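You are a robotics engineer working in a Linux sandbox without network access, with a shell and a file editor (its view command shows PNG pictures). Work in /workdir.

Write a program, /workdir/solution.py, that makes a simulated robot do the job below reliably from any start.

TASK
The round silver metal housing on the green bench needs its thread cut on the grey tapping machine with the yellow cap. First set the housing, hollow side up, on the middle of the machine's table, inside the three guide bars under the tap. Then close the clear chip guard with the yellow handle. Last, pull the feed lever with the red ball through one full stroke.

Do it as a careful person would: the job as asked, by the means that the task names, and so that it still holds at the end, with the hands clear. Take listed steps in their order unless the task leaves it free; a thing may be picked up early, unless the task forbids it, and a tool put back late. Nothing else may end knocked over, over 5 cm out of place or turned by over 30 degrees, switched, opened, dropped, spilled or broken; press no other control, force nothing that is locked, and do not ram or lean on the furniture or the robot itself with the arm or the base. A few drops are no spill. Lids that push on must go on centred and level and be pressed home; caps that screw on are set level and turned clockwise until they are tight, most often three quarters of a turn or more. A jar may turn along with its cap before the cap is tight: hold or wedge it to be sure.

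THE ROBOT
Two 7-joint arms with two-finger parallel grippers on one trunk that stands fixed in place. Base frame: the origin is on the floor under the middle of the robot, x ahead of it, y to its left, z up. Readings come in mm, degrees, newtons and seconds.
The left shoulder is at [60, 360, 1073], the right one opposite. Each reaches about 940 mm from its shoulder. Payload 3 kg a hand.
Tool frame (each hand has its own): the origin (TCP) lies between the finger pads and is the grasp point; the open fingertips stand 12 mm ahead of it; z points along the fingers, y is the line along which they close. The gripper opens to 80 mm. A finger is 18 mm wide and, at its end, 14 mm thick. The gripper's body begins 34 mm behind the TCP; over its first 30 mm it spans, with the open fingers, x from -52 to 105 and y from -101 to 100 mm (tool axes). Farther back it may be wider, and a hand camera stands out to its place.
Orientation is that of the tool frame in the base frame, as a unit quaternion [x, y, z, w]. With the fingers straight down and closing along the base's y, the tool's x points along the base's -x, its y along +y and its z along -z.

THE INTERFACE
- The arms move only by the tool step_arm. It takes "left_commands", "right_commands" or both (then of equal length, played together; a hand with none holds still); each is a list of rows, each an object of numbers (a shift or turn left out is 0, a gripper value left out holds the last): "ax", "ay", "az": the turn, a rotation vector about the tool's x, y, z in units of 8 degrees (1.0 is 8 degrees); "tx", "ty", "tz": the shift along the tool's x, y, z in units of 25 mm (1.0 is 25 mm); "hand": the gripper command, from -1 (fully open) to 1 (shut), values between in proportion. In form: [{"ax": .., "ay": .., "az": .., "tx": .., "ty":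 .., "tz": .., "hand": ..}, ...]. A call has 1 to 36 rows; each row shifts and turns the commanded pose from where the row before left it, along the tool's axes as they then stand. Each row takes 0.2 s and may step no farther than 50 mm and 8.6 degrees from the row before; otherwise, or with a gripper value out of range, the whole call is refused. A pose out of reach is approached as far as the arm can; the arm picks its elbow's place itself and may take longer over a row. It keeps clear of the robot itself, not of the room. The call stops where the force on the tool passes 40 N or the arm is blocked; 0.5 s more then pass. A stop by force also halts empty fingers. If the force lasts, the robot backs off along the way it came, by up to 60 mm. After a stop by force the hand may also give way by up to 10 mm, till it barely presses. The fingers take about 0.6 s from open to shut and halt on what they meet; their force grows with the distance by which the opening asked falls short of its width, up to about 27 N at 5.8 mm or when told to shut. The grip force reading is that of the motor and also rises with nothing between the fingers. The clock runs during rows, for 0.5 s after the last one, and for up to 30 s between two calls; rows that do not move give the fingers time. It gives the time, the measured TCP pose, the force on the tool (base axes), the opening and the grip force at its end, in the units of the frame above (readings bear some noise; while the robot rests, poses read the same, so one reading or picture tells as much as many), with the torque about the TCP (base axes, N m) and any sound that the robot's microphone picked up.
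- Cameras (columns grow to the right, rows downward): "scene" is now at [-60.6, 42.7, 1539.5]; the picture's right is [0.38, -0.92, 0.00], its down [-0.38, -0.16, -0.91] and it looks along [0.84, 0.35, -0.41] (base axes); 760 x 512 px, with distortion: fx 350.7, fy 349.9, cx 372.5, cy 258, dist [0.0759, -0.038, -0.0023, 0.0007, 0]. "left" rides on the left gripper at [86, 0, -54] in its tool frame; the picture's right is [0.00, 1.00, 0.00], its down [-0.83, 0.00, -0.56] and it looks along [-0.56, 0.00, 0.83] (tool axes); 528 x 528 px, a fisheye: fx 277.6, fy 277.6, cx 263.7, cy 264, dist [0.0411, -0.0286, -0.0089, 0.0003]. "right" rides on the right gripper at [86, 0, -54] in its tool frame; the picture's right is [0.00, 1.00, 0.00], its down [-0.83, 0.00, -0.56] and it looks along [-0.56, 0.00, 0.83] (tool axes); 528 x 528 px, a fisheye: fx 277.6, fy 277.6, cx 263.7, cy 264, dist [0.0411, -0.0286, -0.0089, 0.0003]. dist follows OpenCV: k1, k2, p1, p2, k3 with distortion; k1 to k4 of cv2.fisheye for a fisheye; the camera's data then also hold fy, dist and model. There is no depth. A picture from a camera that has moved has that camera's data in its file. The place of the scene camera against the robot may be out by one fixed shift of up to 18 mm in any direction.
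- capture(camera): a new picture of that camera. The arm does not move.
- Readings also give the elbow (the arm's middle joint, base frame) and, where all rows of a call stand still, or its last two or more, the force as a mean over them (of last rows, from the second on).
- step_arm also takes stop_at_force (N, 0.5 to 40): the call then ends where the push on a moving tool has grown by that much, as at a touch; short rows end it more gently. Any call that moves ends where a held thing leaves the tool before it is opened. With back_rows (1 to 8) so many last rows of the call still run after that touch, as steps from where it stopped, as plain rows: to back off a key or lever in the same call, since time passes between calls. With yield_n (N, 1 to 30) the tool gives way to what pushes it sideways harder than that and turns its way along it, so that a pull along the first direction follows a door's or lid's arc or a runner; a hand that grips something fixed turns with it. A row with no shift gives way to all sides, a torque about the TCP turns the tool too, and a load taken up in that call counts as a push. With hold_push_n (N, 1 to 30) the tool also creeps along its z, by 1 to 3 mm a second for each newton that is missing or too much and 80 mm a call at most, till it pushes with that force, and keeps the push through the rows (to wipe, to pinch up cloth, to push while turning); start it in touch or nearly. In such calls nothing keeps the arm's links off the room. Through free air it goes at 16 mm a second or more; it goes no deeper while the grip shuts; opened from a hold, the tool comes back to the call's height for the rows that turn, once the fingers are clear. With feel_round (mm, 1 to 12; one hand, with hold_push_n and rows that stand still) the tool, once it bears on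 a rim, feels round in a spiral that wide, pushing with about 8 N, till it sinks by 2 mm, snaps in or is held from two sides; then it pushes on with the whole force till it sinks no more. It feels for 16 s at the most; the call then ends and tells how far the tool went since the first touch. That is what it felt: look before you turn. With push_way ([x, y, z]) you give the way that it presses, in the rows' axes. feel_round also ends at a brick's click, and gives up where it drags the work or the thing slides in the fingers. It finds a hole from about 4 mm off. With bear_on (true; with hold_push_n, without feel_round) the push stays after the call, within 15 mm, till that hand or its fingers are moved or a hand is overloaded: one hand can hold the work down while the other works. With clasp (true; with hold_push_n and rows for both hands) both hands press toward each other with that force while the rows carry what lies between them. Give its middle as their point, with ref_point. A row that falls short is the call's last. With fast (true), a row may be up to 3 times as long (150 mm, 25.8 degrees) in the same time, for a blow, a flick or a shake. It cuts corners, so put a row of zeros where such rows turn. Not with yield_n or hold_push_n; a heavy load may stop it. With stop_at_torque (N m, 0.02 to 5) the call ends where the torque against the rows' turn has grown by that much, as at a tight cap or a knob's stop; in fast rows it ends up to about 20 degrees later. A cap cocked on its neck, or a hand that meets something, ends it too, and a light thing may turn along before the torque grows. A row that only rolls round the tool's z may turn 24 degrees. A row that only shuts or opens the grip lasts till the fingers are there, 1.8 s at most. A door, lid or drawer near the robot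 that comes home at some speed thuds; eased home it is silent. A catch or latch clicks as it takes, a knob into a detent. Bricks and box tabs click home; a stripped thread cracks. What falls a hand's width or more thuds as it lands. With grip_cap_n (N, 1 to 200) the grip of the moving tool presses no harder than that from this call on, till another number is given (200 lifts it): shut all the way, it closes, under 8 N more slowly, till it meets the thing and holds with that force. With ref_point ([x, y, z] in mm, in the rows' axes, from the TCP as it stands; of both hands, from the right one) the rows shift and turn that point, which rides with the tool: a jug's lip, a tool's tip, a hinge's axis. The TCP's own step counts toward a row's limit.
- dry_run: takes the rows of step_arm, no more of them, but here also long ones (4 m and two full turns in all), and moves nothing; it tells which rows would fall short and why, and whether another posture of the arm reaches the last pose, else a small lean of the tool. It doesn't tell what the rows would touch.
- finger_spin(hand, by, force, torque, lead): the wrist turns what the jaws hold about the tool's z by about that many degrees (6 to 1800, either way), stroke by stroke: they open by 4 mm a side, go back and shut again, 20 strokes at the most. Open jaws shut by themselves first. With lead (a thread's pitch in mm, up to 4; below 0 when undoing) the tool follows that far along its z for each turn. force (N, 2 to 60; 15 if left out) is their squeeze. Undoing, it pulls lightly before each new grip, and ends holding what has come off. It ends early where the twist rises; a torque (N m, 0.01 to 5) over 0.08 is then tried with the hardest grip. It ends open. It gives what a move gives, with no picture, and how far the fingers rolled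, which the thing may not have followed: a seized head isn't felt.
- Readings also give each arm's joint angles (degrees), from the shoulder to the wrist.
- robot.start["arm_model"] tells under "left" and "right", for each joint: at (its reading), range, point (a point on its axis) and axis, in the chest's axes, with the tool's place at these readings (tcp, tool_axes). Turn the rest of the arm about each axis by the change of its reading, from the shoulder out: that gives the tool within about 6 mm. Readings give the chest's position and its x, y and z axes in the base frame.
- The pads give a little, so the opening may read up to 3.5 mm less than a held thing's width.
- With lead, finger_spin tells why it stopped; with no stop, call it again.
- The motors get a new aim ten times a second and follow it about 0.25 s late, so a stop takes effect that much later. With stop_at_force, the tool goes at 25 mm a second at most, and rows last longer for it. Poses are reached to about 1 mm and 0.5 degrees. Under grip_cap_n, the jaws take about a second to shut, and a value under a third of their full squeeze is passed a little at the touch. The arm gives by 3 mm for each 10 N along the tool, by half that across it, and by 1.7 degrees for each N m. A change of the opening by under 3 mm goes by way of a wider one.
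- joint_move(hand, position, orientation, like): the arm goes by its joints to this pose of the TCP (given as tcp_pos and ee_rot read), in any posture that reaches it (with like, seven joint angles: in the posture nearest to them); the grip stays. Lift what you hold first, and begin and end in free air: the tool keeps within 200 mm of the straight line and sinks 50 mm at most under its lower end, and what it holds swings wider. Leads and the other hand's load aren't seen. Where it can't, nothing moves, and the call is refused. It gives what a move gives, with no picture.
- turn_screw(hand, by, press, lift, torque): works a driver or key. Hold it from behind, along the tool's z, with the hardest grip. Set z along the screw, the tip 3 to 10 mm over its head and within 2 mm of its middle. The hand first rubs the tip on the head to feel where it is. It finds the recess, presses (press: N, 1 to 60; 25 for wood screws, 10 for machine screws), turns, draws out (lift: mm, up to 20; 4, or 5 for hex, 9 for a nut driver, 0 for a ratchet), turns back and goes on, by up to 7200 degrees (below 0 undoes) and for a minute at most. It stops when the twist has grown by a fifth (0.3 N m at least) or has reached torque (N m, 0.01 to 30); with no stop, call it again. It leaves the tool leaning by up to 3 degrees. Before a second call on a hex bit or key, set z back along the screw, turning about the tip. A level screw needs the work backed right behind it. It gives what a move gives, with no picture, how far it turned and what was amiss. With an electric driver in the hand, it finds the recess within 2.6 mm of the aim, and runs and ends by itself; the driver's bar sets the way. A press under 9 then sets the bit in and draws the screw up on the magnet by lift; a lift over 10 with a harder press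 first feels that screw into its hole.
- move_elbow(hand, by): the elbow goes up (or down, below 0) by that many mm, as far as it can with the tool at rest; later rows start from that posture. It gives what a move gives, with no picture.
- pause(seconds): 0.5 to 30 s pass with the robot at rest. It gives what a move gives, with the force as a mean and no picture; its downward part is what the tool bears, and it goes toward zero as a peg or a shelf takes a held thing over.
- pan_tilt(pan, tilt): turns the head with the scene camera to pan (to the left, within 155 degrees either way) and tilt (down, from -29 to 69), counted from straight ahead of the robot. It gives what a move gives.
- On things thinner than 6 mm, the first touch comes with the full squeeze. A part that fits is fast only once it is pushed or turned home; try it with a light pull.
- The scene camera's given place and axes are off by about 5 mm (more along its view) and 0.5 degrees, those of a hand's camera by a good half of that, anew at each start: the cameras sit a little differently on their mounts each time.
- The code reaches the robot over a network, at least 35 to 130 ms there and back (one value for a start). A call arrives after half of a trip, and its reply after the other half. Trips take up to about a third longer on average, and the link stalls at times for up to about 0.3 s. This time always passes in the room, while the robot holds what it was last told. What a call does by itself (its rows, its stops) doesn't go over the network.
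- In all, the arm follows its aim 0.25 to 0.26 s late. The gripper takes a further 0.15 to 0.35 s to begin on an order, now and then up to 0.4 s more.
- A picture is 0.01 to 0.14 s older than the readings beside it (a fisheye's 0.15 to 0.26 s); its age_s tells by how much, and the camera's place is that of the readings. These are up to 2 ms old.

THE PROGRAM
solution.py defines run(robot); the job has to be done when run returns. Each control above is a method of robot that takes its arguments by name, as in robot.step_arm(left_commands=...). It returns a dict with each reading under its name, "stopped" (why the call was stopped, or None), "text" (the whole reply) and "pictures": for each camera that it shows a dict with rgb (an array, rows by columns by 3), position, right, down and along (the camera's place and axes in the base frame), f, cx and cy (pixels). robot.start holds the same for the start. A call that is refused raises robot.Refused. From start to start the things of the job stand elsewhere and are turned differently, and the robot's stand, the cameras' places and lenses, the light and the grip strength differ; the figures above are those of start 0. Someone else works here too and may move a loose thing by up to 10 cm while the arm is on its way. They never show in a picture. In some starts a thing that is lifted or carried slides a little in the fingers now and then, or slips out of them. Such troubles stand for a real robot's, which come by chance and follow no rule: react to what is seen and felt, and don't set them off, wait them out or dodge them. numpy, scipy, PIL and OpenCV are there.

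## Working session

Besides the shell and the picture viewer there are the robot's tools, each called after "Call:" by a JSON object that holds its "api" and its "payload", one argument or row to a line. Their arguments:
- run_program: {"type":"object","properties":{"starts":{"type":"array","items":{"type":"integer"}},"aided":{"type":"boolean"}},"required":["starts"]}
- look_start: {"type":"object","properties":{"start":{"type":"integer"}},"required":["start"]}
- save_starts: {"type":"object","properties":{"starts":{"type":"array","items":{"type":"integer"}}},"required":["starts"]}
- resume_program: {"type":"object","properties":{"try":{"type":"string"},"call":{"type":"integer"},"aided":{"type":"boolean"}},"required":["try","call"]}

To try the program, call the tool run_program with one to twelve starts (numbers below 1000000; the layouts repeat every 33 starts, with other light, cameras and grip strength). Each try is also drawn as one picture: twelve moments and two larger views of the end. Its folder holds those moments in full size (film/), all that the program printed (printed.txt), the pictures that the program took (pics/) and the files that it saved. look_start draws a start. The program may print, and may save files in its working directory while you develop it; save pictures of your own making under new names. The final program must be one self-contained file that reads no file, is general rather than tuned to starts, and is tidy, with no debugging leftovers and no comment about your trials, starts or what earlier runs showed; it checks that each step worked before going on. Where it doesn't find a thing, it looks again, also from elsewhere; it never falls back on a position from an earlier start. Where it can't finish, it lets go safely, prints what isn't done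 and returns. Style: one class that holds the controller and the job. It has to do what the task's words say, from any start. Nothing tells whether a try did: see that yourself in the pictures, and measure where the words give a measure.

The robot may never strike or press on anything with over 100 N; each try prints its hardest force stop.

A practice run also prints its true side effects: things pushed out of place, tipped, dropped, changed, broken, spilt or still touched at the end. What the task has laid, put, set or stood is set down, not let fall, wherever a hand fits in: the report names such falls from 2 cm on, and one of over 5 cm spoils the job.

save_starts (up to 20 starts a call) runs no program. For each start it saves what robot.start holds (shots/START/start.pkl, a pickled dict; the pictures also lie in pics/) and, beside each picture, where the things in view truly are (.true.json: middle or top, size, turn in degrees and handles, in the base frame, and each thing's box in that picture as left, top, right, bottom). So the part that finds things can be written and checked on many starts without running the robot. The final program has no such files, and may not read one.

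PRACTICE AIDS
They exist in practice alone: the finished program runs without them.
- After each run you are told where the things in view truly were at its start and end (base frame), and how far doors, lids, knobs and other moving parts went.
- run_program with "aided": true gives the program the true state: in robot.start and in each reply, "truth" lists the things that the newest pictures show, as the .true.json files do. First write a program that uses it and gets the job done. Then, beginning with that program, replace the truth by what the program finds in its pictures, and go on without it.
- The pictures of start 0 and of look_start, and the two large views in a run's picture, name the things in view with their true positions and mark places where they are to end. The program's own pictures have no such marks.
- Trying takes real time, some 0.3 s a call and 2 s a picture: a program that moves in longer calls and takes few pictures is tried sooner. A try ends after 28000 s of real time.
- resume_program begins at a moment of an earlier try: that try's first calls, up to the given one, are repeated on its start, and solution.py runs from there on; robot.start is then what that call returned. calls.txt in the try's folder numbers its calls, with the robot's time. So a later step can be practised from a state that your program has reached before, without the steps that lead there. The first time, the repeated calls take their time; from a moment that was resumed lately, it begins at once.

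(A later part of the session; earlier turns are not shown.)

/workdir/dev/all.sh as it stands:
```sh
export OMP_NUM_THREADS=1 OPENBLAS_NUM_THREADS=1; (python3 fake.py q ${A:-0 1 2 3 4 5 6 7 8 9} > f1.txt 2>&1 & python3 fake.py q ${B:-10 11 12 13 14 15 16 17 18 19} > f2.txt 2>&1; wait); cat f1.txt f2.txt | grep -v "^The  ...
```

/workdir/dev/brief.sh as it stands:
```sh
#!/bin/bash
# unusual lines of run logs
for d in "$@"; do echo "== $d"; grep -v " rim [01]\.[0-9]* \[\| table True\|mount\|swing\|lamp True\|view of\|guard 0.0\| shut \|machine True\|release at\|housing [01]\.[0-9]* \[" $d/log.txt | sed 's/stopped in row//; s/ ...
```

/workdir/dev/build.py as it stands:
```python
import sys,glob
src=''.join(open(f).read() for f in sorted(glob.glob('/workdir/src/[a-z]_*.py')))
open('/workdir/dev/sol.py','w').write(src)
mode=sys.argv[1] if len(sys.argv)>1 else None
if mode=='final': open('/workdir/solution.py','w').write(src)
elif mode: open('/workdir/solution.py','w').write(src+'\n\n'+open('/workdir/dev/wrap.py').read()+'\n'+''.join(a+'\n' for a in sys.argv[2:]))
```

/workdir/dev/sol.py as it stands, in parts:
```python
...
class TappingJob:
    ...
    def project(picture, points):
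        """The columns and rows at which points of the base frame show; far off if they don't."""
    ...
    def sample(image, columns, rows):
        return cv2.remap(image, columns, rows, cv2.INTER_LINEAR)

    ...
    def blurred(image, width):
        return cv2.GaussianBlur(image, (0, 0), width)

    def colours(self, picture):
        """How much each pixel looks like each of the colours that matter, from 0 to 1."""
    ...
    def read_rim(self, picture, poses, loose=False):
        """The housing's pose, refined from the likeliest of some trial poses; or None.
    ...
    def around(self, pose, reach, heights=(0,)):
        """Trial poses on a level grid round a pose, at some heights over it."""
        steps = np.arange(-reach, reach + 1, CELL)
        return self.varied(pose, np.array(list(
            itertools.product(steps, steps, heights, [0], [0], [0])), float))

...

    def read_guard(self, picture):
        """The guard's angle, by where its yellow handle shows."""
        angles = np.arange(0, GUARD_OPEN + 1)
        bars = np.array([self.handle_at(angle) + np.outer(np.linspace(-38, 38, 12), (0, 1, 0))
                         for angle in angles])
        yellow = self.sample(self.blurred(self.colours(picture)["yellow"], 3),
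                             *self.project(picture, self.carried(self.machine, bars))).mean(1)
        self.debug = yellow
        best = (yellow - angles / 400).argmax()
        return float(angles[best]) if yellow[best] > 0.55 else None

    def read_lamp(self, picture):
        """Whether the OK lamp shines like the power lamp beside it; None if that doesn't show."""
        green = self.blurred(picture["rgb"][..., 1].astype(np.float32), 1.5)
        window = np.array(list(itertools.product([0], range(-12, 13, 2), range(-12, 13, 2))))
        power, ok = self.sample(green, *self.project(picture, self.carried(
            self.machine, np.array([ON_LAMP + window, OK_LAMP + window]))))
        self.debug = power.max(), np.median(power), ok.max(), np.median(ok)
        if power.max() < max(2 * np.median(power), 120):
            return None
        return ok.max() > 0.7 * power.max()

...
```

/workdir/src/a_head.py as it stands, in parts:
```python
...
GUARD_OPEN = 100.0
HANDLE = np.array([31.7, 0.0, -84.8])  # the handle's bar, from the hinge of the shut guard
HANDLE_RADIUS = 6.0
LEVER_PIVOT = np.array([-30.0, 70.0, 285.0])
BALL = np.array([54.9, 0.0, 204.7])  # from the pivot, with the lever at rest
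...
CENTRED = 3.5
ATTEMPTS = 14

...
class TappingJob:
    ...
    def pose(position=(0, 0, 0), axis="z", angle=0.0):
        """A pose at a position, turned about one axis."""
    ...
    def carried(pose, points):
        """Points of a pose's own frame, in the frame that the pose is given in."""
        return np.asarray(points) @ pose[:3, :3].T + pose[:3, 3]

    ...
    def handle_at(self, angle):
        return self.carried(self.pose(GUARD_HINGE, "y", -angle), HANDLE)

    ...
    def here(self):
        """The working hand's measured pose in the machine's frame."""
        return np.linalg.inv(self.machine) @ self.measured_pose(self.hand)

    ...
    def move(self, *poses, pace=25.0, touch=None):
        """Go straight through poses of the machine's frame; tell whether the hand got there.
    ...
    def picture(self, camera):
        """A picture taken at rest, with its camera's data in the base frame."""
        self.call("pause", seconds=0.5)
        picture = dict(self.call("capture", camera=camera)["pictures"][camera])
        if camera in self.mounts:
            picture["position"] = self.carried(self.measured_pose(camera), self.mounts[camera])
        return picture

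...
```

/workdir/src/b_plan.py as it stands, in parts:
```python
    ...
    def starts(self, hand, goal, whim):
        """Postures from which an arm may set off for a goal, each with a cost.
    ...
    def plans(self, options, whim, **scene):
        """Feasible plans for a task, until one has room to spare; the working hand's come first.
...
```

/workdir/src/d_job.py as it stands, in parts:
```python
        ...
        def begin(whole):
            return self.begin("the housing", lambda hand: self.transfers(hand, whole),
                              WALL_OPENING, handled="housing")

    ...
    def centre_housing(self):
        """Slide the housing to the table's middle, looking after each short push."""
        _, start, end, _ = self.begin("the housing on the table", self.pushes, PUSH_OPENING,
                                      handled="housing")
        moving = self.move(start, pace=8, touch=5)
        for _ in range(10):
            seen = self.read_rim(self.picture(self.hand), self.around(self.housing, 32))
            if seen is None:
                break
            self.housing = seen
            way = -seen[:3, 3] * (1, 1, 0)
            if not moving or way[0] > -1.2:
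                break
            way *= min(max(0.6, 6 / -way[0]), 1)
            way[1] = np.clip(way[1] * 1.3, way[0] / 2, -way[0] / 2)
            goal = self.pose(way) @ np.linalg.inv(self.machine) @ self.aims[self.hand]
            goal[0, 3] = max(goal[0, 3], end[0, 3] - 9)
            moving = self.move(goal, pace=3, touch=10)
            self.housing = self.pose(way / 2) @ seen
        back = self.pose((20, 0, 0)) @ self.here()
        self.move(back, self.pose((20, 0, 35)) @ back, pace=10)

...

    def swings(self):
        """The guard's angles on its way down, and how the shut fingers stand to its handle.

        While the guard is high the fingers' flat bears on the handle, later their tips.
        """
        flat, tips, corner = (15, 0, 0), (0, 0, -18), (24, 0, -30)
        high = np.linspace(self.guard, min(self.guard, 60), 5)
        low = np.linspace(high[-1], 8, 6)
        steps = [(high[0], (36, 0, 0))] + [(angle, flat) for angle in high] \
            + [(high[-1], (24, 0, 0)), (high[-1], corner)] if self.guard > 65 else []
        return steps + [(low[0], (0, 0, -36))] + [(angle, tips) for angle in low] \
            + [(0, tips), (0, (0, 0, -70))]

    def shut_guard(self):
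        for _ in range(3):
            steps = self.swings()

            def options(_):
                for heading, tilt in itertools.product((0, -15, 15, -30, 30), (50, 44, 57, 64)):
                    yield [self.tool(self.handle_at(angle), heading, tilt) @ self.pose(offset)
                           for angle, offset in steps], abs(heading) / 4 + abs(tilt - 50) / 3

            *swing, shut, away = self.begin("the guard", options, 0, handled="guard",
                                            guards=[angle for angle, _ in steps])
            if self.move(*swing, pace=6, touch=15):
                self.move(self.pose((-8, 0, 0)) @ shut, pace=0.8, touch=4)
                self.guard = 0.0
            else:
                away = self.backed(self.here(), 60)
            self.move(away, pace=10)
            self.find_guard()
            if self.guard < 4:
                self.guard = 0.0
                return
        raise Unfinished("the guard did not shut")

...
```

View /tmp/g.png

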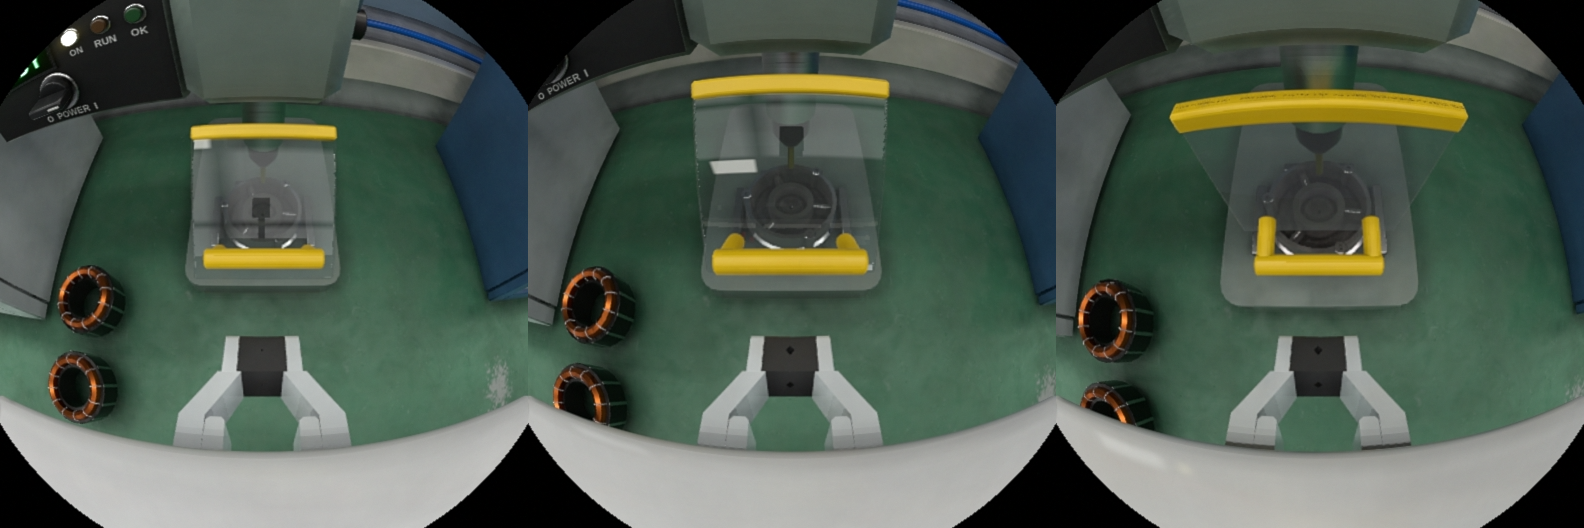

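```bash
cd /workdir/dev; cat > t_guard.py <<'EOF'
import numpy as np,sol,load,sys
from sol import *
np.set_printoptions(precision=1,suppress=True,linewidth=170)
for pat in sys.argv[1:]:
  import glob,pickle
  for f in sorted(glob.glob('../runs/'+pat+'/p*.pkl')):
    d=pickle.load(open(f,'rb'))
    if d['who']!='find_guard': continue
    j=load.job(0);j.machine=d['machine'];p=d['pic'];p['rgb']=cv2.imdecode(p['rgb'],-1)
    a=d['truth']['tapping machine chip guard']['now']
    Y=j.colours(p)['yellow'];ys=np.arange(-60,60.1,.5)
    v=j.sample(Y,*j.project(p,j.carried(j.machine,(j.handle_at(a)+np.outer(ys,(0,1,0)))[None])))[0]
    print(f[8:],a,ys[v>.5][[0,-1]],j.read_guard(p),'%.2f'%j.debug.max())
EOF
cd ..; python3 - <<'EOF'
p='src/c_eye.py';s=open(p).read()
old=s[s.index('    def read_guard(self'):s.index('    def read_lamp(self')]
new='''    def read_guard(self, picture):
        """The guard's angle, by where its yellow handle shows and how long it looks."""
        angles = np.arange(0.0, GUARD_OPEN + 1)
        yellow = self.blurred(self.colours(picture)["yellow"], 2)

        def shown(steps):
            places = np.array([self.handle_at(angle) for angle in angles])[:, None] \\
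                + np.outer(np.concatenate([steps, -steps]), (0, 1, 0))
            return self.sample(yellow, *self.project(picture, self.carried(self.machine, places)))

        like = shown(HANDLE_END - np.arange(1, 12)).mean(1) \\
            - shown(HANDLE_END + np.arange(1, 12)).mean(1)
        self.debug = like
        return angles[like.argmax()] if like.max() > 0.55 else None

'''
s=s.replace(old,new);open(p,'w').write(s)
p='src/a_head.py';s=open(p).read()
s=s.replace("HANDLE_RADIUS = 6.0\n","HANDLE_END = 43.0  # from the bar's middle\n");open(p,'w').write(s)
EOF
python3 dev/build.py; cd dev; python3 t_guard.py '01[57]_*'
```

```text
015_start0/p17.pkl -0.0 [-36.5  36.5] None 0.47
015_start4/p24.pkl -0.0 [-35.5  36.5] None 0.42
015_start7/p20.pkl -0.0 [-35.5  37. ] None 0.43
017_start10/p17.pkl 59.1 [-35.5  35.5] 38.0 0.92
017_start10/p18.pkl -0.0 [-35.5  35.5] None 0.40
017_start17/p25.pkl -0.0 [-36.5  35.5] None 0.42
017_start19/p16.pkl 56.4 [-36.  36.] 37.0 0.93
017_start19/p17.pkl 43.3 [-36.   36.5] 29.0 0.92
017_start19/p18.pkl -0.0 [-36.  36.] None 0.42
017_start2/p22.pkl -0.0 [-35.5  36. ] None 0.42
017_start6/p16.pkl -0.0 [-36.   36.5] None 0.45
017_start8/p17.pkl 52.5 [-36.5  35. ] 36.0 0.83
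017_start8/p18.pkl -0.0 [-36.5  35. ] None 0.43
```

```bash
cd /workdir; python3 - <<'EOF'
p='src/a_head.py';s=open(p).read()
s=s.replace("HANDLE_END = 43.0","HANDLE_END = 36.0");open(p,'w').write(s)
p='src/d_job.py';s=open(p).read()
old=s[s.index('    def swings(self'):s.index('    def shut_guard(self')]
new='''    def swings(self):
        """The handle's angles on its way down, and how the shut fingers stand to it at each.

        While the guard is high the fingers' flat bears on the handle, later their tips. Both
        come up to it along its own arc, so that they cannot wedge against it.
        """
        flat, tips = (15, 0, 0), (0, 0, -18)
        change = min(self.guard, 60)
        high = [*np.linspace(self.guard + 15, change, 7), change + 15] if self.guard > 65 else []
        low = [*np.linspace(change + 15, 8, 8), 0]
        return [(angle, flat) for angle in high] + [(angle, tips) for angle in low] \\
            + [(0, (0, 0, -70))]

'''
s=s.replace(old,new)
s=s.replace('''            *swing, shut, away = self.begin("the guard", options, 0, handled="guard",
                                            guards=[angle for angle, _ in steps])
''','''            guards = np.minimum.accumulate([min(angle, self.guard) for angle, _ in steps])
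            *swing, shut, away = self.begin("the guard", options, 0, handled="guard", guards=guards)
''')
open(p,'w').write(s)
EOF
python3 dev/build.py; cd dev; python3 t_guard.py '01[57]_*' | cut -c1-70; cd ..;  sed -n '/BEGIN the housing on/,/BEGIN the guard/p' runs/017_start17/log.txt | grep -v "table True" | cut -c1-140
```

```text
015_start0/p17.pkl -0.0 [-36.5  36.5] 2.0 0.96
015_start4/p24.pkl -0.0 [-35.5  36.5] 1.0 0.95
015_start7/p20.pkl -0.0 [-35.5  37. ] 1.0 0.94
017_start10/p17.pkl 59.1 [-35.5  35.5] 58.0 0.93
017_start10/p18.pkl -0.0 [-35.5  35.5] 0.0 0.95
017_start17/p25.pkl -0.0 [-36.5  35.5] 1.0 0.95
017_start19/p16.pkl 56.4 [-36.  36.] 57.0 0.95
017_start19/p17.pkl 43.3 [-36.   36.5] 44.0 0.96
017_start19/p18.pkl -0.0 [-36.  36.] 1.0 0.95
017_start2/p22.pkl -0.0 [-35.5  36. ] 1.0 0.95
017_start6/p16.pkl -0.0 [-36.   36.5] 1.0 0.95
017_start8/p17.pkl 52.5 [-36.5  35. ] 53.0 0.93
017_start8/p18.pkl -0.0 [-36.5  35. ] 1.0 0.94
 40 BEGIN the housing on the table left l20/7 hd 10>10 tilt 56 q [ -27.   53.   63.  113. -126.   62.  -66.] dq 2 t 84.7
 43   p10 rim 1.1 [78.6  2.2 40. ] lean 0.0 err [ 1.  -0.5 -0. ] tilt 0 tcp [155.   14.9  27.7] w 43.7
 46   p11 rim 1.2 [49.1  2.9 40. ] lean 0.0 err [ 0.6  0.1 -0. ] tilt 0 tcp [109.4  13.8  26.7] w 43.8
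 47   STOP stopped in row 11 (left hand): the force on the tool changed (array([85. , 11.6, 27. ]), array([-1.2, -0.1,  0.7]))
 50   p12 rim 1.14 [21.6 -0.1 40. ] lean 0.0 err [ 1.   0.1 -0. ] tilt 0 tcp [84.9 11.6 26.9] w 43.6
 53   p13 housing 0.97 [21.7 -0.8 40. ] lean 0.0 err [ 1.3  0.1 -0. ] tilt 0 lugs 59.0 60 coils [ 288 -176  160 -176]
 55 BEGIN the housing on the table left l25/5 hd 10>10 tilt 62 q [ -23.   57.   59.  103. -133.   61.  -66.] dq 0 t 109.7
 58   p14 rim 1.03 [21.5 -0.7 40. ] lean 0.0 err [ 1.2  0.2 -0. ] tilt 0 tcp [98.9 13.8 26.7] w 43.6
 61   p15 rim 1.11 [21.4 -0.7 40. ] lean 0.0 err [ 1.1  0.2 -0. ] tilt 0 tcp [86.7 13.2 28. ] w 43.6
 64   p16 rim 1.13 [13.8  0.5 40. ] lean 0.0 err [ 0.5 -0.6 -0. ] tilt 0 tcp [74.3 14.3 27.8] w 43.6
 65   STOP stopped in row 4 (left hand): the force on the tool changed  (array([69.3, 13.5, 28.1]), array([0. , 0.7, 1.7]))
 68   p17 rim 1.13 [ 7.   1.1 40. ] lean 0.0 err [ 0.7 -0.1 -0. ] tilt 0 tcp [69.4 13.7 28.2] w 43.6
 71   p18 housing 0.97 [ 7.6  0.9 40. ] lean 0.0 err [ 1.1 -0.2 -0. ] tilt 0 lugs 58.0 59 coils [ 288 -176  160 -176]
 73 BEGIN the housing on the table left l25/5 hd 10>10 tilt 62 q [ -21.   58.   58.  100. -132.   60.  -67.] dq 0 t 134.8
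 76   p19 rim 1.1 [ 7.1  0.9 40. ] lean 0.0 err [ 0.6 -0.2 -0. ] tilt 0 tcp [84.4 14.3 27.8] w 43.6
 79   p20 rim 1.07 [ 7.5  0.7 40. ] lean 0.0 err [ 1.  -0.4 -0. ] tilt 0 tcp [78.8 13.2 27.7] w 43.6
 82   p21 rim 1.14 [ 7.4  0.9 40. ] lean 0.0 err [ 0.9 -0.1 -0. ] tilt 0 tcp [73.1 13.1 27.3] w 43.6
 85   p22 rim 1.14 [ 6.8  0.8 40. ] lean 0.0 err [ 1.3 -0.2 -0. ] tilt 0 tcp [66.4 11.8 28. ] w 43.6
 88   p23 rim 1.15 [ 0.8 -0.  40. ] lean 0.0 err [ 0.3 -0.1 -0. ] tilt 0 tcp [60.3 11.2 28.5] w 43.4
 91   p24 housing 1.01 [ 0.7 -0.1 40. ] lean 0.0 err [ 0.6 -0.3 -0. ] tilt 0 lugs 59.0 59 coils [ 288 -176  160 -176]
 93   shut 0.0 at [119.6  -1.5 307.2] trueH [ 1.  0. 40.] lug 59 tilt 0
 93 BEGIN the guard left l15/6 hd -0>-0 tilt 57 q [-35.  31.  67. 102. -95.  38. -96.] dq 4 t 166.8
```

```bash
cd /workdir; python3 - <<'EOF'
p='src/d_job.py';s=open(p).read()
old=s[s.index('        moving = self.move(start, pace=8, touch=5)'):s.index('        back = self.pose((20, 0, 0)) @ self.here()')]
new='''        stops = 0 if self.move(start, pace=8, touch=5) else 2
        for _ in range(12):
            seen = self.read_rim(self.picture(self.hand), self.around(self.housing, 32))
            if seen is None:
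                break
            self.housing = seen
            way = -seen[:3, 3] * (1, 1, 0)
            if stops > 1 or way[0] > -1.2:
                break
            way *= min(max(0.6, 6 / -way[0]), 1)
            way[1] = np.clip(way[1] * 1.3, way[0] / 2, -way[0] / 2)
            goal = self.pose(way) @ np.linalg.inv(self.machine) @ self.aims[self.hand]
            goal[0, 3] = max(goal[0, 3], end[0, 3] - 9)
            stops = 0 if self.move(goal, pace=3, touch=10) else stops + 1
            self.housing = self.pose(way / 2) @ seen
'''
s=s.replace(old,new);open(p,'w').write(s)
p='src/a_head.py';s=open(p).read()
s=s.replace("ATTEMPTS = 14","ATTEMPTS = 20");open(p,'w').write(s)
EOF
python3 dev/build.py dev "TRUE=0"; cd dev; A="0" B="2" bash all.sh
```

```text
0 OK [  14.   61.   18. -143.][ 75. 141.] @table l30/2 | @H l30/0 | H lX lX l7/16 l7/16 rX rX rX | push l23/8 | guard l13/4 | lever l28/3 | @lamps l30/5
2 OK [  44.  126.   19. -197.][ 98. 165.] @table r30/5 | @H r8/16 | H rX rX rX rX rX lX lX lX | H r6/50 r8/56 | H r6/10 r11/10 | push r20/3 | guard r14/5 | lever r19/2 | @lamps r27/2
```

Call:
{"api": "run_program", "payload": {
  "starts": [34,36,38,42,44,45,48,49],
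  "aided": true
}}

```text
start 34: the program ran to its end; ended at 221 s after 110 calls; force stops 0; side effects: none; picture: runs/018_start34/film.png
truly, at the start (base frame, mm): bare bearing housing middle [617.0, -21.0, 820.0], turned -45.0 degrees; tapping machine table top [875.0, 150.0, 835.0], turned 180.0 degrees; tapping machine chip guard middle [756.0, 150.0, 1083.0], turned to 100.0 degrees (shut 0.0, open 100.0); tapping machine feed lever middle [876.0, 80.0, 1227.0], turned to -0.0 degrees (shut 0.0, open 100.0)
truly, at the end (base frame, mm): bare bearing housing middle [875.0, 149.0, 855.0], turned -35.0 degrees; tapping machine chip guard middle [805.0, 150.0, 1006.0], turned to -0.0 degrees (shut 0.0, open 100.0); tapping machine feed lever middle [876.0, 80.0, 1227.0], turned to -0.0 degrees (shut 0.0, open 100.0)
truly, parts that move: tapping machine chip guard turns from 0 (shut) to 100 (open) degrees: 100 at the start, -0 to 100 on the way, -0 at the end; tapping machine feed lever turns from 0 (shut) to 100 (open) degrees: -0 at the start, -0 to 89.6 on the way, -0 at the end; tapping machine power switch turns from 0 (shut) to 90 (open) degrees: 90 at the start, 90 to 90 on the way, 90 at the end; tapping machine quill slides from 0 (shut) to 85 (open) mm: -0 at the start, -0 to 75.1 on the way, 0 at the end; tapping machine tap turns from 0 (shut) to 360 (open) degrees: 0 at the start, 0 to 144575 on the way, 144575 at the end; blow-off cabinet power switch turns from 0 (shut) to 90 (open) degrees: 0 at the start, 0 to 0 on the way, 0 at the end; blow-off cabinet door turns from 0 (shut) to 105 (open) degrees: 0 at the start, 0 to 0 on the way, 0 at the end; varnish oven temp dial turns from 0 (shut) to 270 (open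) degrees: 0 at the start, 0 to 0 on the way, 0 at the end
The housing is on the table, the guard is shut and the lever was pulled.

start 36: the program ran to its end; ended at 259 s after 120 calls; force stops 0; side effects: none; picture: runs/018_start36/film.png
truly, at the start (base frame, mm): bare bearing housing middle [721.0, -58.0, 820.0], turned -179.0 degrees; tapping machine table top [925.0, 50.0, 835.0], turned -180.0 degrees; tapping machine chip guard middle [806.0, 50.0, 1083.0], turned to 100.0 degrees (shut 0.0, open 100.0); tapping machine feed lever middle [926.0, -20.0, 1227.0], turned to -0.0 degrees (shut 0.0, open 100.0)
truly, at the end (base frame, mm): bare bearing housing middle [925.0, 51.0, 855.0], turned -170.0 degrees; tapping machine table top [925.0, 50.0, 835.0], turned -180.0 degrees; tapping machine chip guard middle [855.0, 50.0, 1006.0], turned to -0.0 degrees (shut 0.0, open 100.0); tapping machine feed lever middle [926.0, -20.0, 1227.0], turned to -0.0 degrees (shut 0.0, open 100.0)
truly, parts that move: tapping machine chip guard turns from 0 (shut) to 100 (open) degrees: 100 at the start, -0 to 100 on the way, -0 at the end; tapping machine feed lever turns from 0 (shut) to 100 (open) degrees: -0 at the start, -0 to 89.6 on the way, -0 at the end; tapping machine power switch turns from 0 (shut) to 90 (open) degrees: 90 at the start, 90 to 90 on the way, 90 at the end; tapping machine quill slides from 0 (shut) to 85 (open) mm: -0 at the start, -0 to 75.1 on the way, 0 at the end; tapping machine tap turns from 0 (shut) to 360 (open) degrees: 0 at the start, 0 to 189284 on the way, 189284 at the end; blow-off cabinet power switch turns from 0 (shut) to 90 (open) degrees: 0 at the start, 0 to 0 on the way, 0 at the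 end; varnish oven temp dial turns from 0 (shut) to 270 (open) degrees: 0 at the start, 0 to 0 on the way, 0 at the end
The housing is on the table, the guard is shut and the lever was pulled.

start 38: the program ran to its end; ended at 374 s after 198 calls; force stops 0; side effects: none; picture: runs/018_start38/film.png
truly, at the start (base frame, mm): bare bearing housing middle [544.0, -35.0, 820.0], turned 40.0 degrees; tapping machine table top [875.0, 50.0, 835.0], turned 180.0 degrees; tapping machine chip guard middle [756.0, 50.0, 1083.0], turned to 100.0 degrees (shut 0.0, open 100.0); tapping machine feed lever middle [876.0, -20.0, 1227.0], turned to -0.0 degrees (shut 0.0, open 100.0)
truly, at the end (base frame, mm): bare bearing housing middle [874.0, 50.0, 855.0], turned 55.0 degrees; tapping machine table top [875.0, 50.0, 835.0], turned 180.0 degrees; tapping machine chip guard middle [805.0, 50.0, 1006.0], turned to -0.0 degrees (shut 0.0, open 100.0); tapping machine feed lever middle [876.0, -20.0, 1227.0], turned to -0.0 degrees (shut 0.0, open 100.0); varnish oven temp dial middle [732.0, 535.0, 1178.0], turned to 0.0 degrees (shut 0.0, open 270.0)
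truly, parts that move: tapping machine chip guard turns from 0 (shut) to 100 (open) degrees: 100 at the start, -0 to 100 on the way, -0 at the end; tapping machine feed lever turns from 0 (shut) to 100 (open) degrees: -0 at the start, -0 to 89.6 on the way, -0 at the end; varnish oven temp dial turns from 0 (shut) to 270 (open) degrees: 0 at the start, 0 to 0 on the way, 0 at the end; tapping machine power switch turns from 0 (shut) to 90 (open) degrees: 90 at the start, 90 to 90 on the way, 90 at the end; tapping machine quill slides from 0 (shut) to 85 (open) mm: -0 at the start, -0 to 75.1 on the way, 0 at the end; tapping machine tap turns from 0 (shut) to 360 (open) degrees: 0 at the start, 0 to 141008 on the way, 141008 at the end; blow-off cabinet power switch turns from 0 (shut) to 90 (open) degrees: 0 at the start, 0 to 0 on the way, 0 at the end
The housing is on the table, the guard is shut and the lever was pulled.

start 42: the program ran to its end; ended at 228 s after 113 calls; force stops 0; side effects: none; picture: runs/018_start42/film.png
truly, at the start (base frame, mm): bare bearing housing middle [674.0, -287.0, 820.0], turned 91.0 degrees; tapping machine table top [875.0, -50.0, 835.0], turned -180.0 degrees; tapping machine chip guard middle [756.0, -50.0, 1083.0], turned to 100.0 degrees (shut 0.0, open 100.0); tapping machine feed lever middle [876.0, -120.0, 1227.0], turned to -0.0 degrees (shut 0.0, open 100.0)
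truly, at the end (base frame, mm): bare bearing housing middle [875.0, -49.0, 855.0], turned 110.0 degrees; tapping machine table top [875.0, -50.0, 835.0], turned -180.0 degrees; tapping machine chip guard middle [805.0, -50.0, 1006.0], turned to -0.0 degrees (shut 0.0, open 100.0); tapping machine feed lever middle [876.0, -120.0, 1227.0], turned to -0.0 degrees (shut 0.0, open 100.0); varnish oven temp dial middle [732.0, 435.0, 1178.0], turned to 0.0 degrees (shut 0.0, open 270.0)
truly, parts that move: tapping machine chip guard turns from 0 (shut) to 100 (open) degrees: 100 at the start, -0 to 100 on the way, -0 at the end; tapping machine feed lever turns from 0 (shut) to 100 (open) degrees: -0 at the start, -0 to 89.7 on the way, -0 at the end; varnish oven temp dial turns from 0 (shut) to 270 (open) degrees: 0 at the start, 0 to 0 on the way, 0 at the end; tapping machine quill slides from 0 (shut) to 85 (open) mm: -0 at the start, -0 to 75.1 on the way, 0 at the end; tapping machine power switch turns from 0 (shut) to 90 (open) degrees: 90 at the start, 90 to 90 on the way, 90 at the end; tapping machine tap turns from 0 (shut) to 360 (open) degrees: 0 at the start, 0 to 147234 on the way, 147234 at the end; blow-off cabinet power switch turns from 0 (shut) to 90 (open) degrees: 0 at the start, 0 to 0 on the way, 0 at the end; blow-off cabinet door turns from 0 (shut) to 105 (open) degrees: 0 at the start, 0 to 0 on the way, 0 at the end
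The housing is on the table, the guard is shut and the lever was pulled.

start 44: the program ran to its end; ended at 234 s after 115 calls; force stops 0; side effects: none; picture: runs/018_start44/film.png
truly, at the start (base frame, mm): bare bearing housing middle [607.0, 97.0, 820.0], turned -4.0 degrees; tapping machine table top [925.0, 400.0, 835.0], turned 180.0 degrees; tapping machine chip guard middle [807.0, 400.0, 1083.0], turned to 100.0 degrees (shut 0.0, open 100.0); tapping machine feed lever middle [926.0, 330.0, 1227.0], turned to -0.0 degrees (shut 0.0, open 100.0)
truly, at the end (base frame, mm): bare bearing housing middle [926.0, 399.0, 855.0], turned -10.0 degrees; tapping machine table top [925.0, 400.0, 835.0], turned 180.0 degrees; tapping machine chip guard middle [855.0, 400.0, 1006.0], turned to -0.0 degrees (shut 0.0, open 100.0); tapping machine feed lever middle [926.0, 330.0, 1227.0], turned to -0.0 degrees (shut 0.0, open 100.0)
truly, parts that move: tapping machine chip guard turns from 0 (shut) to 100 (open) degrees: 100 at the start, -0 to 100 on the way, -0 at the end; tapping machine feed lever turns from 0 (shut) to 100 (open) degrees: -0 at the start, -0 to 89.7 on the way, -0 at the end; tapping machine power switch turns from 0 (shut) to 90 (open) degrees: 90 at the start, 90 to 90 on the way, 90 at the end; tapping machine quill slides from 0 (shut) to 85 (open) mm: -0 at the start, -0 to 75.2 on the way, 0 at the end; tapping machine tap turns from 0 (shut) to 360 (open) degrees: 0 at the start, 0 to 145095 on the way, 145095 at the end; blow-off cabinet power switch turns from 0 (shut) to 90 (open) degrees: 0 at the start, 0 to 0 on the way, 0 at the end; blow-off cabinet door turns from 0 (shut) to 105 (open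) degrees: 0 at the start, 0 to 0 on the way, 0 at the end; varnish oven temp dial turns from 0 (shut) to 270 (open) degrees: 0 at the start, 0 to 0 on the way, 0 at the end
The housing is on the table, the guard is shut and the lever was pulled.

start 45: the program ran to its end; ended at 232 s after 115 calls; force stops 0; side effects: none; picture: runs/018_start45/film.png
truly, at the start (base frame, mm): bare bearing housing middle [659.0, -14.0, 820.0], turned -106.0 degrees; tapping machine table top [875.0, 250.0, 835.0], turned 180.0 degrees; tapping machine chip guard middle [757.0, 250.0, 1083.0], turned to 100.0 degrees (shut 0.0, open 100.0); tapping machine feed lever middle [876.0, 180.0, 1227.0], turned to -0.0 degrees (shut 0.0, open 100.0)
truly, at the end (base frame, mm): bare bearing housing middle [875.0, 250.0, 855.0], turned -39.0 degrees; tapping machine chip guard middle [805.0, 250.0, 1006.0], turned to -0.0 degrees (shut 0.0, open 100.0); tapping machine feed lever middle [876.0, 180.0, 1227.0], turned to -0.0 degrees (shut 0.0, open 100.0)
truly, parts that move: tapping machine chip guard turns from 0 (shut) to 100 (open) degrees: 100 at the start, -0 to 100 on the way, -0 at the end; tapping machine feed lever turns from 0 (shut) to 100 (open) degrees: -0 at the start, -0 to 89.7 on the way, -0 at the end; tapping machine power switch turns from 0 (shut) to 90 (open) degrees: 90 at the start, 90 to 90 on the way, 90 at the end; tapping machine quill slides from 0 (shut) to 85 (open) mm: -0 at the start, -0 to 75.1 on the way, 0 at the end; tapping machine tap turns from 0 (shut) to 360 (open) degrees: 0 at the start, 0 to 143383 on the way, 143383 at the end; blow-off cabinet power switch turns from 0 (shut) to 90 (open) degrees: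 0 at the start, 0 to 0 on the way, 0 at the end; blow-off cabinet door turns from 0 (shut) to 105 (open) degrees: 0 at the start, 0 to 0 on the way, 0 at the end; varnish oven temp dial turns from 0 (shut) to 270 (open) degrees: 0 at the start, 0 to 0 on the way, 0 at the end
The housing is on the table, the guard is shut and the lever was pulled.

start 48: the program ran to its end; ended at 232 s after 115 calls; force stops 0; side effects: none; picture: runs/018_start48/film.png
truly, at the start (base frame, mm): bare bearing housing middle [672.0, -394.0, 820.0], turned 112.0 degrees; tapping machine table top [875.0, -150.0, 835.0], turned -180.0 degrees; tapping machine chip guard middle [756.0, -150.0, 1083.0], turned to 100.0 degrees (shut 0.0, open 100.0); tapping machine feed lever middle [876.0, -220.0, 1227.0], turned to -0.0 degrees (shut 0.0, open 100.0)
truly, at the end (base frame, mm): bare bearing housing middle [877.0, -149.0, 855.0], turned 127.0 degrees; tapping machine table top [875.0, -150.0, 835.0], turned -180.0 degrees; tapping machine chip guard middle [805.0, -150.0, 1006.0], turned to -0.0 degrees (shut 0.0, open 100.0); tapping machine feed lever middle [876.0, -220.0, 1227.0], turned to -0.0 degrees (shut 0.0, open 100.0); varnish oven temp dial middle [732.0, 335.0, 1178.0], turned to 0.0 degrees (shut 0.0, open 270.0)
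truly, parts that move: tapping machine chip guard turns from 0 (shut) to 100 (open) degrees: 100 at the start, -0 to 100 on the way, -0 at the end; tapping machine feed lever turns from 0 (shut) to 100 (open) degrees: -0 at the start, -0 to 89.7 on the way, -0 at the end; varnish oven temp dial turns from 0 (shut) to 270 (open) degrees: 0 at the start, 0 to 0 on the way, 0 at the end; tapping machine quill slides from 0 (shut) to 85 (open) mm: -0 at the start, -0 to 75.1 on the way, 0 at the end; tapping machine power switch turns from 0 (shut) to 90 (open) degrees: 90 at the start, 90 to 90 on the way, 90 at the end; tapping machine tap turns from 0 (shut) to 360 (open) degrees: 0 at the start, 0 to 141314 on the way, 141314 at the end; blow-off cabinet power switch turns from 0 (shut) to 90 (open) degrees: 0 at the start, 0 to 0 on the way, 0 at the end; blow-off cabinet door turns from 0 (shut) to 105 (open) degrees: 0 at the start, 0 to 0 on the way, 0 at the end
The housing is on the table, the guard is shut and the lever was pulled.

start 49: the program ran to its end; ended at 264 s after 138 calls; force stops 0; side effects: none; picture: runs/018_start49/film.png
truly, at the start (base frame, mm): bare bearing housing middle [687.0, -309.0, 820.0], turned 177.0 degrees; tapping machine table top [925.0, -100.0, 835.0], turned 180.0 degrees; tapping machine chip guard middle [806.0, -100.0, 1083.0], turned to 100.0 degrees (shut 0.0, open 100.0); tapping machine feed lever middle [926.0, -170.0, 1227.0], turned to -0.0 degrees (shut 0.0, open 100.0)
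truly, at the end (base frame, mm): bare bearing housing middle [926.0, -101.0, 855.0], turned 172.0 degrees; tapping machine table top [925.0, -100.0, 835.0], turned 180.0 degrees; tapping machine chip guard middle [855.0, -100.0, 1006.0], turned to -0.0 degrees (shut 0.0, open 100.0); tapping machine feed lever middle [926.0, -170.0, 1227.0], turned to -0.0 degrees (shut 0.0, open 100.0)
truly, parts that move: tapping machine chip guard turns from 0 (shut) to 100 (open) degrees: 100 at the start, -0 to 100 on the way, -0 at the end; tapping machine feed lever turns from 0 (shut) to 100 (open) degrees: -0 at the start, -0 to 89.7 on the way, -0 at the end; tapping machine quill slides from 0 (shut) to 85 (open) mm: -0 at the start, -0 to 75.1 on the way, 0 at the end; tapping machine power switch turns from 0 (shut) to 90 (open) degrees: 90 at the start, 90 to 90 on the way, 90 at the end; tapping machine tap turns from 0 (shut) to 360 (open) degrees: 0 at the start, 0 to 144291 on the way, 144291 at the end; blow-off cabinet power switch turns from 0 (shut) to 90 (open) degrees: 0 at the start, 0 to 0 on the way, 0 at the end; blow-off cabinet door turns from 0 (shut) to 105 (open) degrees: 0 at the start, 0 to 0 on the way, 0 at the end; varnish oven temp dial turns from 0 (shut) to 270 (open) degrees: 0 at the start, 0 to 0 on the way, 0 at the end
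The housing is on the table, the guard is shut and the lever was pulled.
```

```bash
cd /workdir; dev/brief.sh runs/018_* | grep -v "BEGIN the \(lever\|guard\)\|BEGIN the housing on"
```

```text
== runs/018_start34
 13 BEGIN the housing left l9/14 hd -34>-14 tilt 41 dq 0 t 35.4
 33   STOP  13  F (([96.7, 44.8, 35.4]), ([-0.3, -0.7, -2.7]))
 63   STOP  19  F (([108.4,  -1.2, 157.2]), ([ 0.4, -0.8,  0. ]))
 67   p16 guard 1.0 -0.0 max 0.94
103   stroke True 15 side 5 last [ 2.4  4.3 11.2] max 6.0
110 END t 221.2 cpu 27
== runs/018_start36
 13 BEGIN the housing left l9/12 hd 10>25 tilt 41 dq 0 t 36.1
 15   p04 rim 0.22 None trueH [171.  62.   5.] lug 94 tilt 0 tcp [249.6  66.6  46. ] w 23.9
 20 BEGIN the housing left l12/16 hd -70>-65 tilt 41 dq 1 t 48.5
 40   STOP  11  F (([118.8,  22.2,  35.6]), ([ 0.1, -0.1, -2.1]))
 70   STOP  20  F (([107.3,  -0.6, 157.6]), ([0.8, 0.3, 0.9]))
 74   p18 guard 1.0 -0.0 max 0.95
113   stroke True 15 side 3 last [ 2.8  4.2 10.4] max 6.0
120 END t 258.8 cpu 48
== runs/018_start38
 13 BEGIN the housing left l11/11 hd -67>-66 tilt 41 dq 1 t 37.4
 29   STOP  7  the held thing left the tool;  (([165.8,  34. ,  49. ]), ([-0.5, -0.5, -0.3]))
 35 BEGIN the housing left l13/24 hd -68>-66 tilt 51 dq 2 t 79.2
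 46   STOP  10  the held thing left the tool; (([190.5,  38.2,  38.4]), ([ 0.6, -0.4,  0.1]))
 54 BEGIN the housing left l10/25 hd -68>-66 tilt 53 dq 1 t 108.5
 62   STOP  4  F  (([186.7,  35.8,   0.6]), ([-0.4, -0.2,  0.1]))
 70   STOP  9  F  (([191.4,  35.4,  19. ]), ([ 0.7, -1.6, -1.6]))
 77 BEGIN the housing left l11/22 hd -66>-66 tilt 54 dq 3 t 148.3
 85   STOP  4  F  (([191.9,  33. ,   1.3]), ([ 0.2, -0.2,  0.3]))
 93   STOP  9  F  (([198.2,  32.1,  19.6]), ([ 0.3, -0.1,  0.4]))
100 BEGIN the housing left l13/19 hd -67>-66 tilt 52 dq 2 t 188.1
121   STOP  11  F (([103.4,  22.1,  35.6]), ([ 0.4, -0. , -2.1]))
151   STOP  20  F (([106. ,  -0.8, 159. ]), ([ 0.2, -0.2, -0.5]))
191   stroke True 15 side 5 last [ 3.2  7.6 11.1] max 7.0
198 END t 373.9 cpu 53
== runs/018_start42
 13 BEGIN the housing right r12/12 hd 49>66 tilt 41 dq 0 t 36.0
 33   STOP  12  F (([125.7, -15.4,  35.2]), ([-0.8,  0.1, -1.7]))
 66   STOP  20  F (([107.3,  -1.5, 157.4]), ([-0.2, -0.1, -0.1]))
 70   p17 guard 1.0 -0.0 max 0.95
106   stroke True 15 side 6 last [ 2.4  8.9 14. ] max 15.0
113 END t 227.7 cpu 29
== runs/018_start44
 13 BEGIN the housing left l9/17 hd -12>-20 tilt 41 dq 1 t 37.1
 33   STOP  13  F (([91.3, 51.5, 35.8]), ([-0.3, -0. , -1.9]))
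 66   STOP  19  F (([107.9,   0.6, 158.3]), ([ 0.1, -0.3,  0. ]))
 70   p17 guard 1.0 -0.0 max 0.95
108   stroke True 16 side 4 last [ 5.3 10.3 18.1] max 8.0
115 END t 234.3 cpu 27
== runs/018_start45
 13 BEGIN the housing left l9/17 hd -32>15 tilt 41 dq 1 t 37.3
 33   STOP  13  F (([ 96.6, -40.3,  36.4]), ([ 0.3, -0.4, -2.9]))
 66   STOP  22  F (([107.1,  -0.1, 157.9]), ([-1. ,  0.1, -0.4]))
 70   p17 guard 1.0 -0.0 max 0.95
108   stroke True 16 side 4 last [ 2.6 10.7 16. ] max 5.0
115 END t 232.3 cpu 25
== runs/018_start48
 13 BEGIN the housing right r6/12 r8/15 hd 53>59 tilt 41 dq 1 t 39.9
 21   STOP  5  F (([243. , 213.2,   0.1]), ([ 0.4, -0.1, -0.6]))
 34   STOP  10  F (([122.9, -14.7,  35.4]), ([ 0.9,  0.6, -2.1]))
 48   STOP  7  F (([95.8, -0.6, 25.7]), ([-0.3, -0.5, -0.2]))
 68   STOP  21  F (([106.2,   0.2, 158.5]), ([-0.2,  0.3,  0.2]))
 72   p17 guard 1.0 -0.0 max 0.96
108   stroke True 15 side 3 last [ 2.8  7.8 13.2] max 5.0
115 END t 232.3 cpu 29
== runs/018_start49
 13 BEGIN the housing right r8/13 hd 5>62 tilt 41 dq 0 t 35.0
 36 BEGIN the housing right r8/11 hd 11>62 tilt 41 dq 0 t 75.9
 56   STOP  12  F (([ 90.5, -48.2,  35.1]), ([-0.2,  0.6, -2.9]))
 89   STOP  18  F (([107.4,  -0. , 157.9]), ([0.3, 0.7, 0.5]))
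 93   p22 guard 2.0 -0.0 max 0.94
131   stroke True 16 side 4 last [ 5.4 10.  14.2] max 7.0
138 END t 264.3 cpu 34
```

```bash
cd /workdir; sed -n '/BEGIN the housing l/,/BEGIN the housing on/p' runs/018_start38/log.txt | grep -v "table True" | sed 's/stopped in row//; s/array//g; s/the force on the tool changed\?/F/; s/(\(left\|right\) hand)://; s/ q \[.*\] dq/ dq/; s/coils.*//' | cut -c1-135 | head -52;  sed -n '/BEGIN the housing r/,/BEGIN the housing on/p' runs/018_start49/log.txt | cut -c1-130 | head -12
```

```text
 13 BEGIN the housing left l11/11 hd -67>-66 tilt 41 dq 1 t 37.4
 15   p04 rim 1.01 [331.3  84.    5. ] lean 0.0 err [ 0.2  0.4 -0. ] tilt 0 tcp [391.9  67.1  44.8] w 24.3
 19   p05 rim 1.04 [331.3  84.    5. ] lean 0.0 err [ 0.3  0.4 -0. ] tilt 0 tcp [385.7  84.7  22.6] w 24.3
 22   shut 3.5 at [377.2 103.3   0.3] trueH [335.  82.   5.] lug 77 tilt 0
 25   p06 rim 0.92 [335.8  81.1  18.2] lean 0.4 err [-0.2 -0.5 -0.8] tilt 0 tcp [378.2 103.4  14.9] w 3.5
 28   p07 rim 0.9 [186.3  35.   53.2] lean 0.5 err [ 0.3 -0.9 -0.8] tilt 0 tcp [230.   54.6  49.5] w 3.5
 29   STOP  7  the held thing left the tool;  (([165.8,  34. ,  49. ]), ([-0.5, -0.5, -0.3]))
 30   release at [165.8  33.9  49. ] trueH [141.  21.  25.] lug 75 tilt 22
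 33   p08 housing 1.05 [148.7  20.7  22.7] lean 21.6 err [ 7.7  0.8 -2.3] tilt 22 lugs 72.0 75 
 35 BEGIN the housing left l13/24 hd -68>-66 tilt 51 dq 2 t 79.2
 37   p09 rim 1.19 [148.6  20.2  22.9] lean 21.9 err [ 7.6  0.3 -2.1] tilt 22 tcp [218.4   1.3  38.9] w 24.1
 41   p10 rim 1.16 [148.8  20.4  22.9] lean 22.2 err [ 7.8  0.5 -2.1] tilt 22 tcp [204.6  20.3  20.1] w 24.1
 44   shut 3.7 at [189.   37.6   2.4] trueH [142.  21.  25.] lug 77 tilt 22
 46   STOP  10  the held thing left the tool; (([190.5,  38.2,  38.4]), ([ 0.6, -0.4,  0.1]))
 49   p11 rim 1.06 [145.5  20.7  23.1] lean 22.0 err [ 6.5 -0.2 -1.9] tilt 23 tcp [190.4  38.   38.4] w 0.4
 49   release at [190.4  38.   38.4] trueH [139.  22.  25.] lug 75 tilt 23
 52   p12 housing 1.17 [146.7  21.4  22.5] lean 26.1 err [ 7.7  0.5 -2.5] tilt 23 lugs 74.0 75 
 54 BEGIN the housing left l10/25 hd -68>-66 tilt 53 dq 1 t 108.5
 56   p13 rim 1.19 [146.2  20.3  23.5] lean 22.6 err [ 7.2 -0.6 -1.5] tilt 23 tcp [217.6   3.1  33.9] w 24.2
 60   p14 rim 1.17 [145.9  20.6  22.8] lean 23.2 err [ 7.  -0.3 -2.2] tilt 23 tcp [202.   18.7  16.1] w 24.2
 62   STOP  4  F  (([186.7,  35.8,   0.6]), ([-0.4, -0.2,  0.1]))
 64   shut 3.6 at [186.4  35.6   1.3] trueH [139.  21.  28.] lug 77 tilt 26
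 68   p15 rim 0.97 [146.   18.1  39.4] lean 0.2 err [ 0.1  0.3 -0.6] tilt 0 tcp [191.   35.6  50.8] w 3.8
 70   STOP  9  F  (([191.4,  35.4,  19. ]), ([ 0.7, -1.6, -1.6]))
 71   release at [190.9  35.8  18.7] trueH [143.  18.  25.] lug 78 tilt 21
 75   p16 housing 1.12 [150.6  16.1  22.6] lean 22.8 err [ 7.7 -0.8 -2.4] tilt 22 lugs 75.0 78 
 77 BEGIN the housing left l11/22 hd -66>-66 tilt 54 dq 3 t 148.3
 79   p17 rim 1.2 [150.1  16.7  22.2] lean 22.0 err [ 7.1 -0.2 -2.8] tilt 22 tcp [221.3  -3.3  35.4] w 24.2
 83   p18 rim 1.19 [150.3  16.5  22.3] lean 21.6 err [ 7.4 -0.3 -2.7] tilt 22 tcp [206.   15.5  17.1] w 24.2
 85   STOP  4  F  (([191.9,  33. ,   1.3]), ([ 0.2, -0.2,  0.3]))
 87   shut 3.8 at [191.9  33.4   1.9] trueH [144.  19.  25.] lug 78 tilt 22
 91   p19 rim 0.93 [153.2  15.   38.9] lean 0.4 err [ 0.3  0.1 -1.1] tilt 0 tcp [197.5  32.5  51.8] w 3.2
 93   STOP  9  F  (([198.2,  32.1,  19.6]), ([ 0.3, -0.1,  0.4]))
 94   release at [198.2  32.2  19.6] trueH [151.  14.  23.] lug 79 tilt 20
 98   p20 housing 1.18 [157.8  13.4  21. ] lean 20.9 err [ 6.9  0.5 -2. ] tilt 20 lugs 76.0 79 
100 BEGIN the housing left l13/19 hd -67>-66 tilt 52 dq 2 t 188.1
102   p21 rim 1.16 [157.3  13.3  21.1] lean 19.9 err [ 6.4  0.4 -1.9] tilt 20 tcp [229.2  -5.   36.8] w 23.7
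106   p22 rim 1.16 [157.2  13.3  20.9] lean 20.4 err [ 6.3  0.4 -2.1] tilt 20 tcp [213.4  12.8  18.8] w 23.7
109   shut 3.7 at [198.8  31.2   1.6] trueH [152.  16.  23.] lug 77 tilt 20
113   p23 rim 0.93 [158.1  15.1  56. ] lean 1.7 err [ 0.2  0.2 -1. ] tilt 2 tcp [203.3  30.7  51.9] w 3.7
116   p24 rim 0.97 [185.2  -0.7  56.4] lean 0.2 err [ 0.3 -0.5 -0.6] tilt 0 tcp [228.   20.6  52.6] w 3.7
119   p25 rim 0.92 [60.2  0.7 56. ] lean 0.6 err [ 0.3 -0.3 -1. ] tilt 0 tcp [102.8  22.1  52.2] w 3.7
121   STOP  11  F (([103.4,  22.1,  35.6]), ([ 0.4, -0. , -2.1]))
122   release at [103.3  22.1  35.6] trueH [61.  2. 40.] lug 82 tilt 0
126   p26 housing 0.96 [60.6  2.  40. ] lean 0.0 err [ 0.1  0.1 -0. ] tilt 0 lugs 82.0 82 
128 BEGIN the housing on the table left l22/0 hd -0>-0 tilt 56 dq 1 t 238.4
 13 BEGIN the housing right r8/13 hd 5>62 tilt 41 q [ -69.   68.   76.  131. -126.   47. -101.] dq 0 t 35.0
 15   p04 rim 1.3 [237.8 209.4   5. ] lean 0.0 err [ 0.1 -0.7  0. ] tilt 0 tcp [281.  161.9  45.1] w 23.6
 19   p05 rim 1.36 [237.6 210.    5. ] lean 0.0 err [-0.1 -0.2  0. ] tilt 0 tcp [262.  161.3  22.1] w 23.6
 22   shut 7.9 at [242.9 161.1   0. ] trueH [239. 208.   5.] lug 87 tilt 0
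 25   p06 rim 1.18 [240.6 208.8  17.4] lean 0.6 err [-0.1  0.7 -0.6] tilt 1 tcp [244.3 160.3  14.1] w 7.9
 28   p07 rim 0.74 [185.  127.4  19.7] lean 12.1 err [-0.6  4.2 -2.3] tilt 19 tcp [189.   82.4  48.9] w 4.0
 30   release at [189.7  81.8  23.1] trueH [189. 129.   8.] lug 86 tilt 3
 34   p08 housing 1.15 [188.  128.8   5. ] lean 0.0 err [ 0.4 -0.4  0. ] tilt 0 lugs 85.0 86 coils [ 292 -316  164 -316]
 36 BEGIN the housing right r8/11 hd 11>62 tilt 41 q [ -55.   71.   74.  120. -123.   46. -107.] dq 0 t 75.9
 38   p09 rim 1.25 [188.1 128.7   5. ] lean 0.0 err [ 0.6 -0.5  0. ] tilt 0 tcp [237.   86.6  45.8] w 24.6
 42   p10 rim 1.23 [188.1 128.6   5. ] lean 0.0 err [ 0.6 -0.6  0. ] tilt 0 tcp [217.6  82.5  23.3] w 24.6
 45   shut 3.2 at [198.5  79.4   0. ] trueH [194. 126.   5.] lug 80 tilt 0
```

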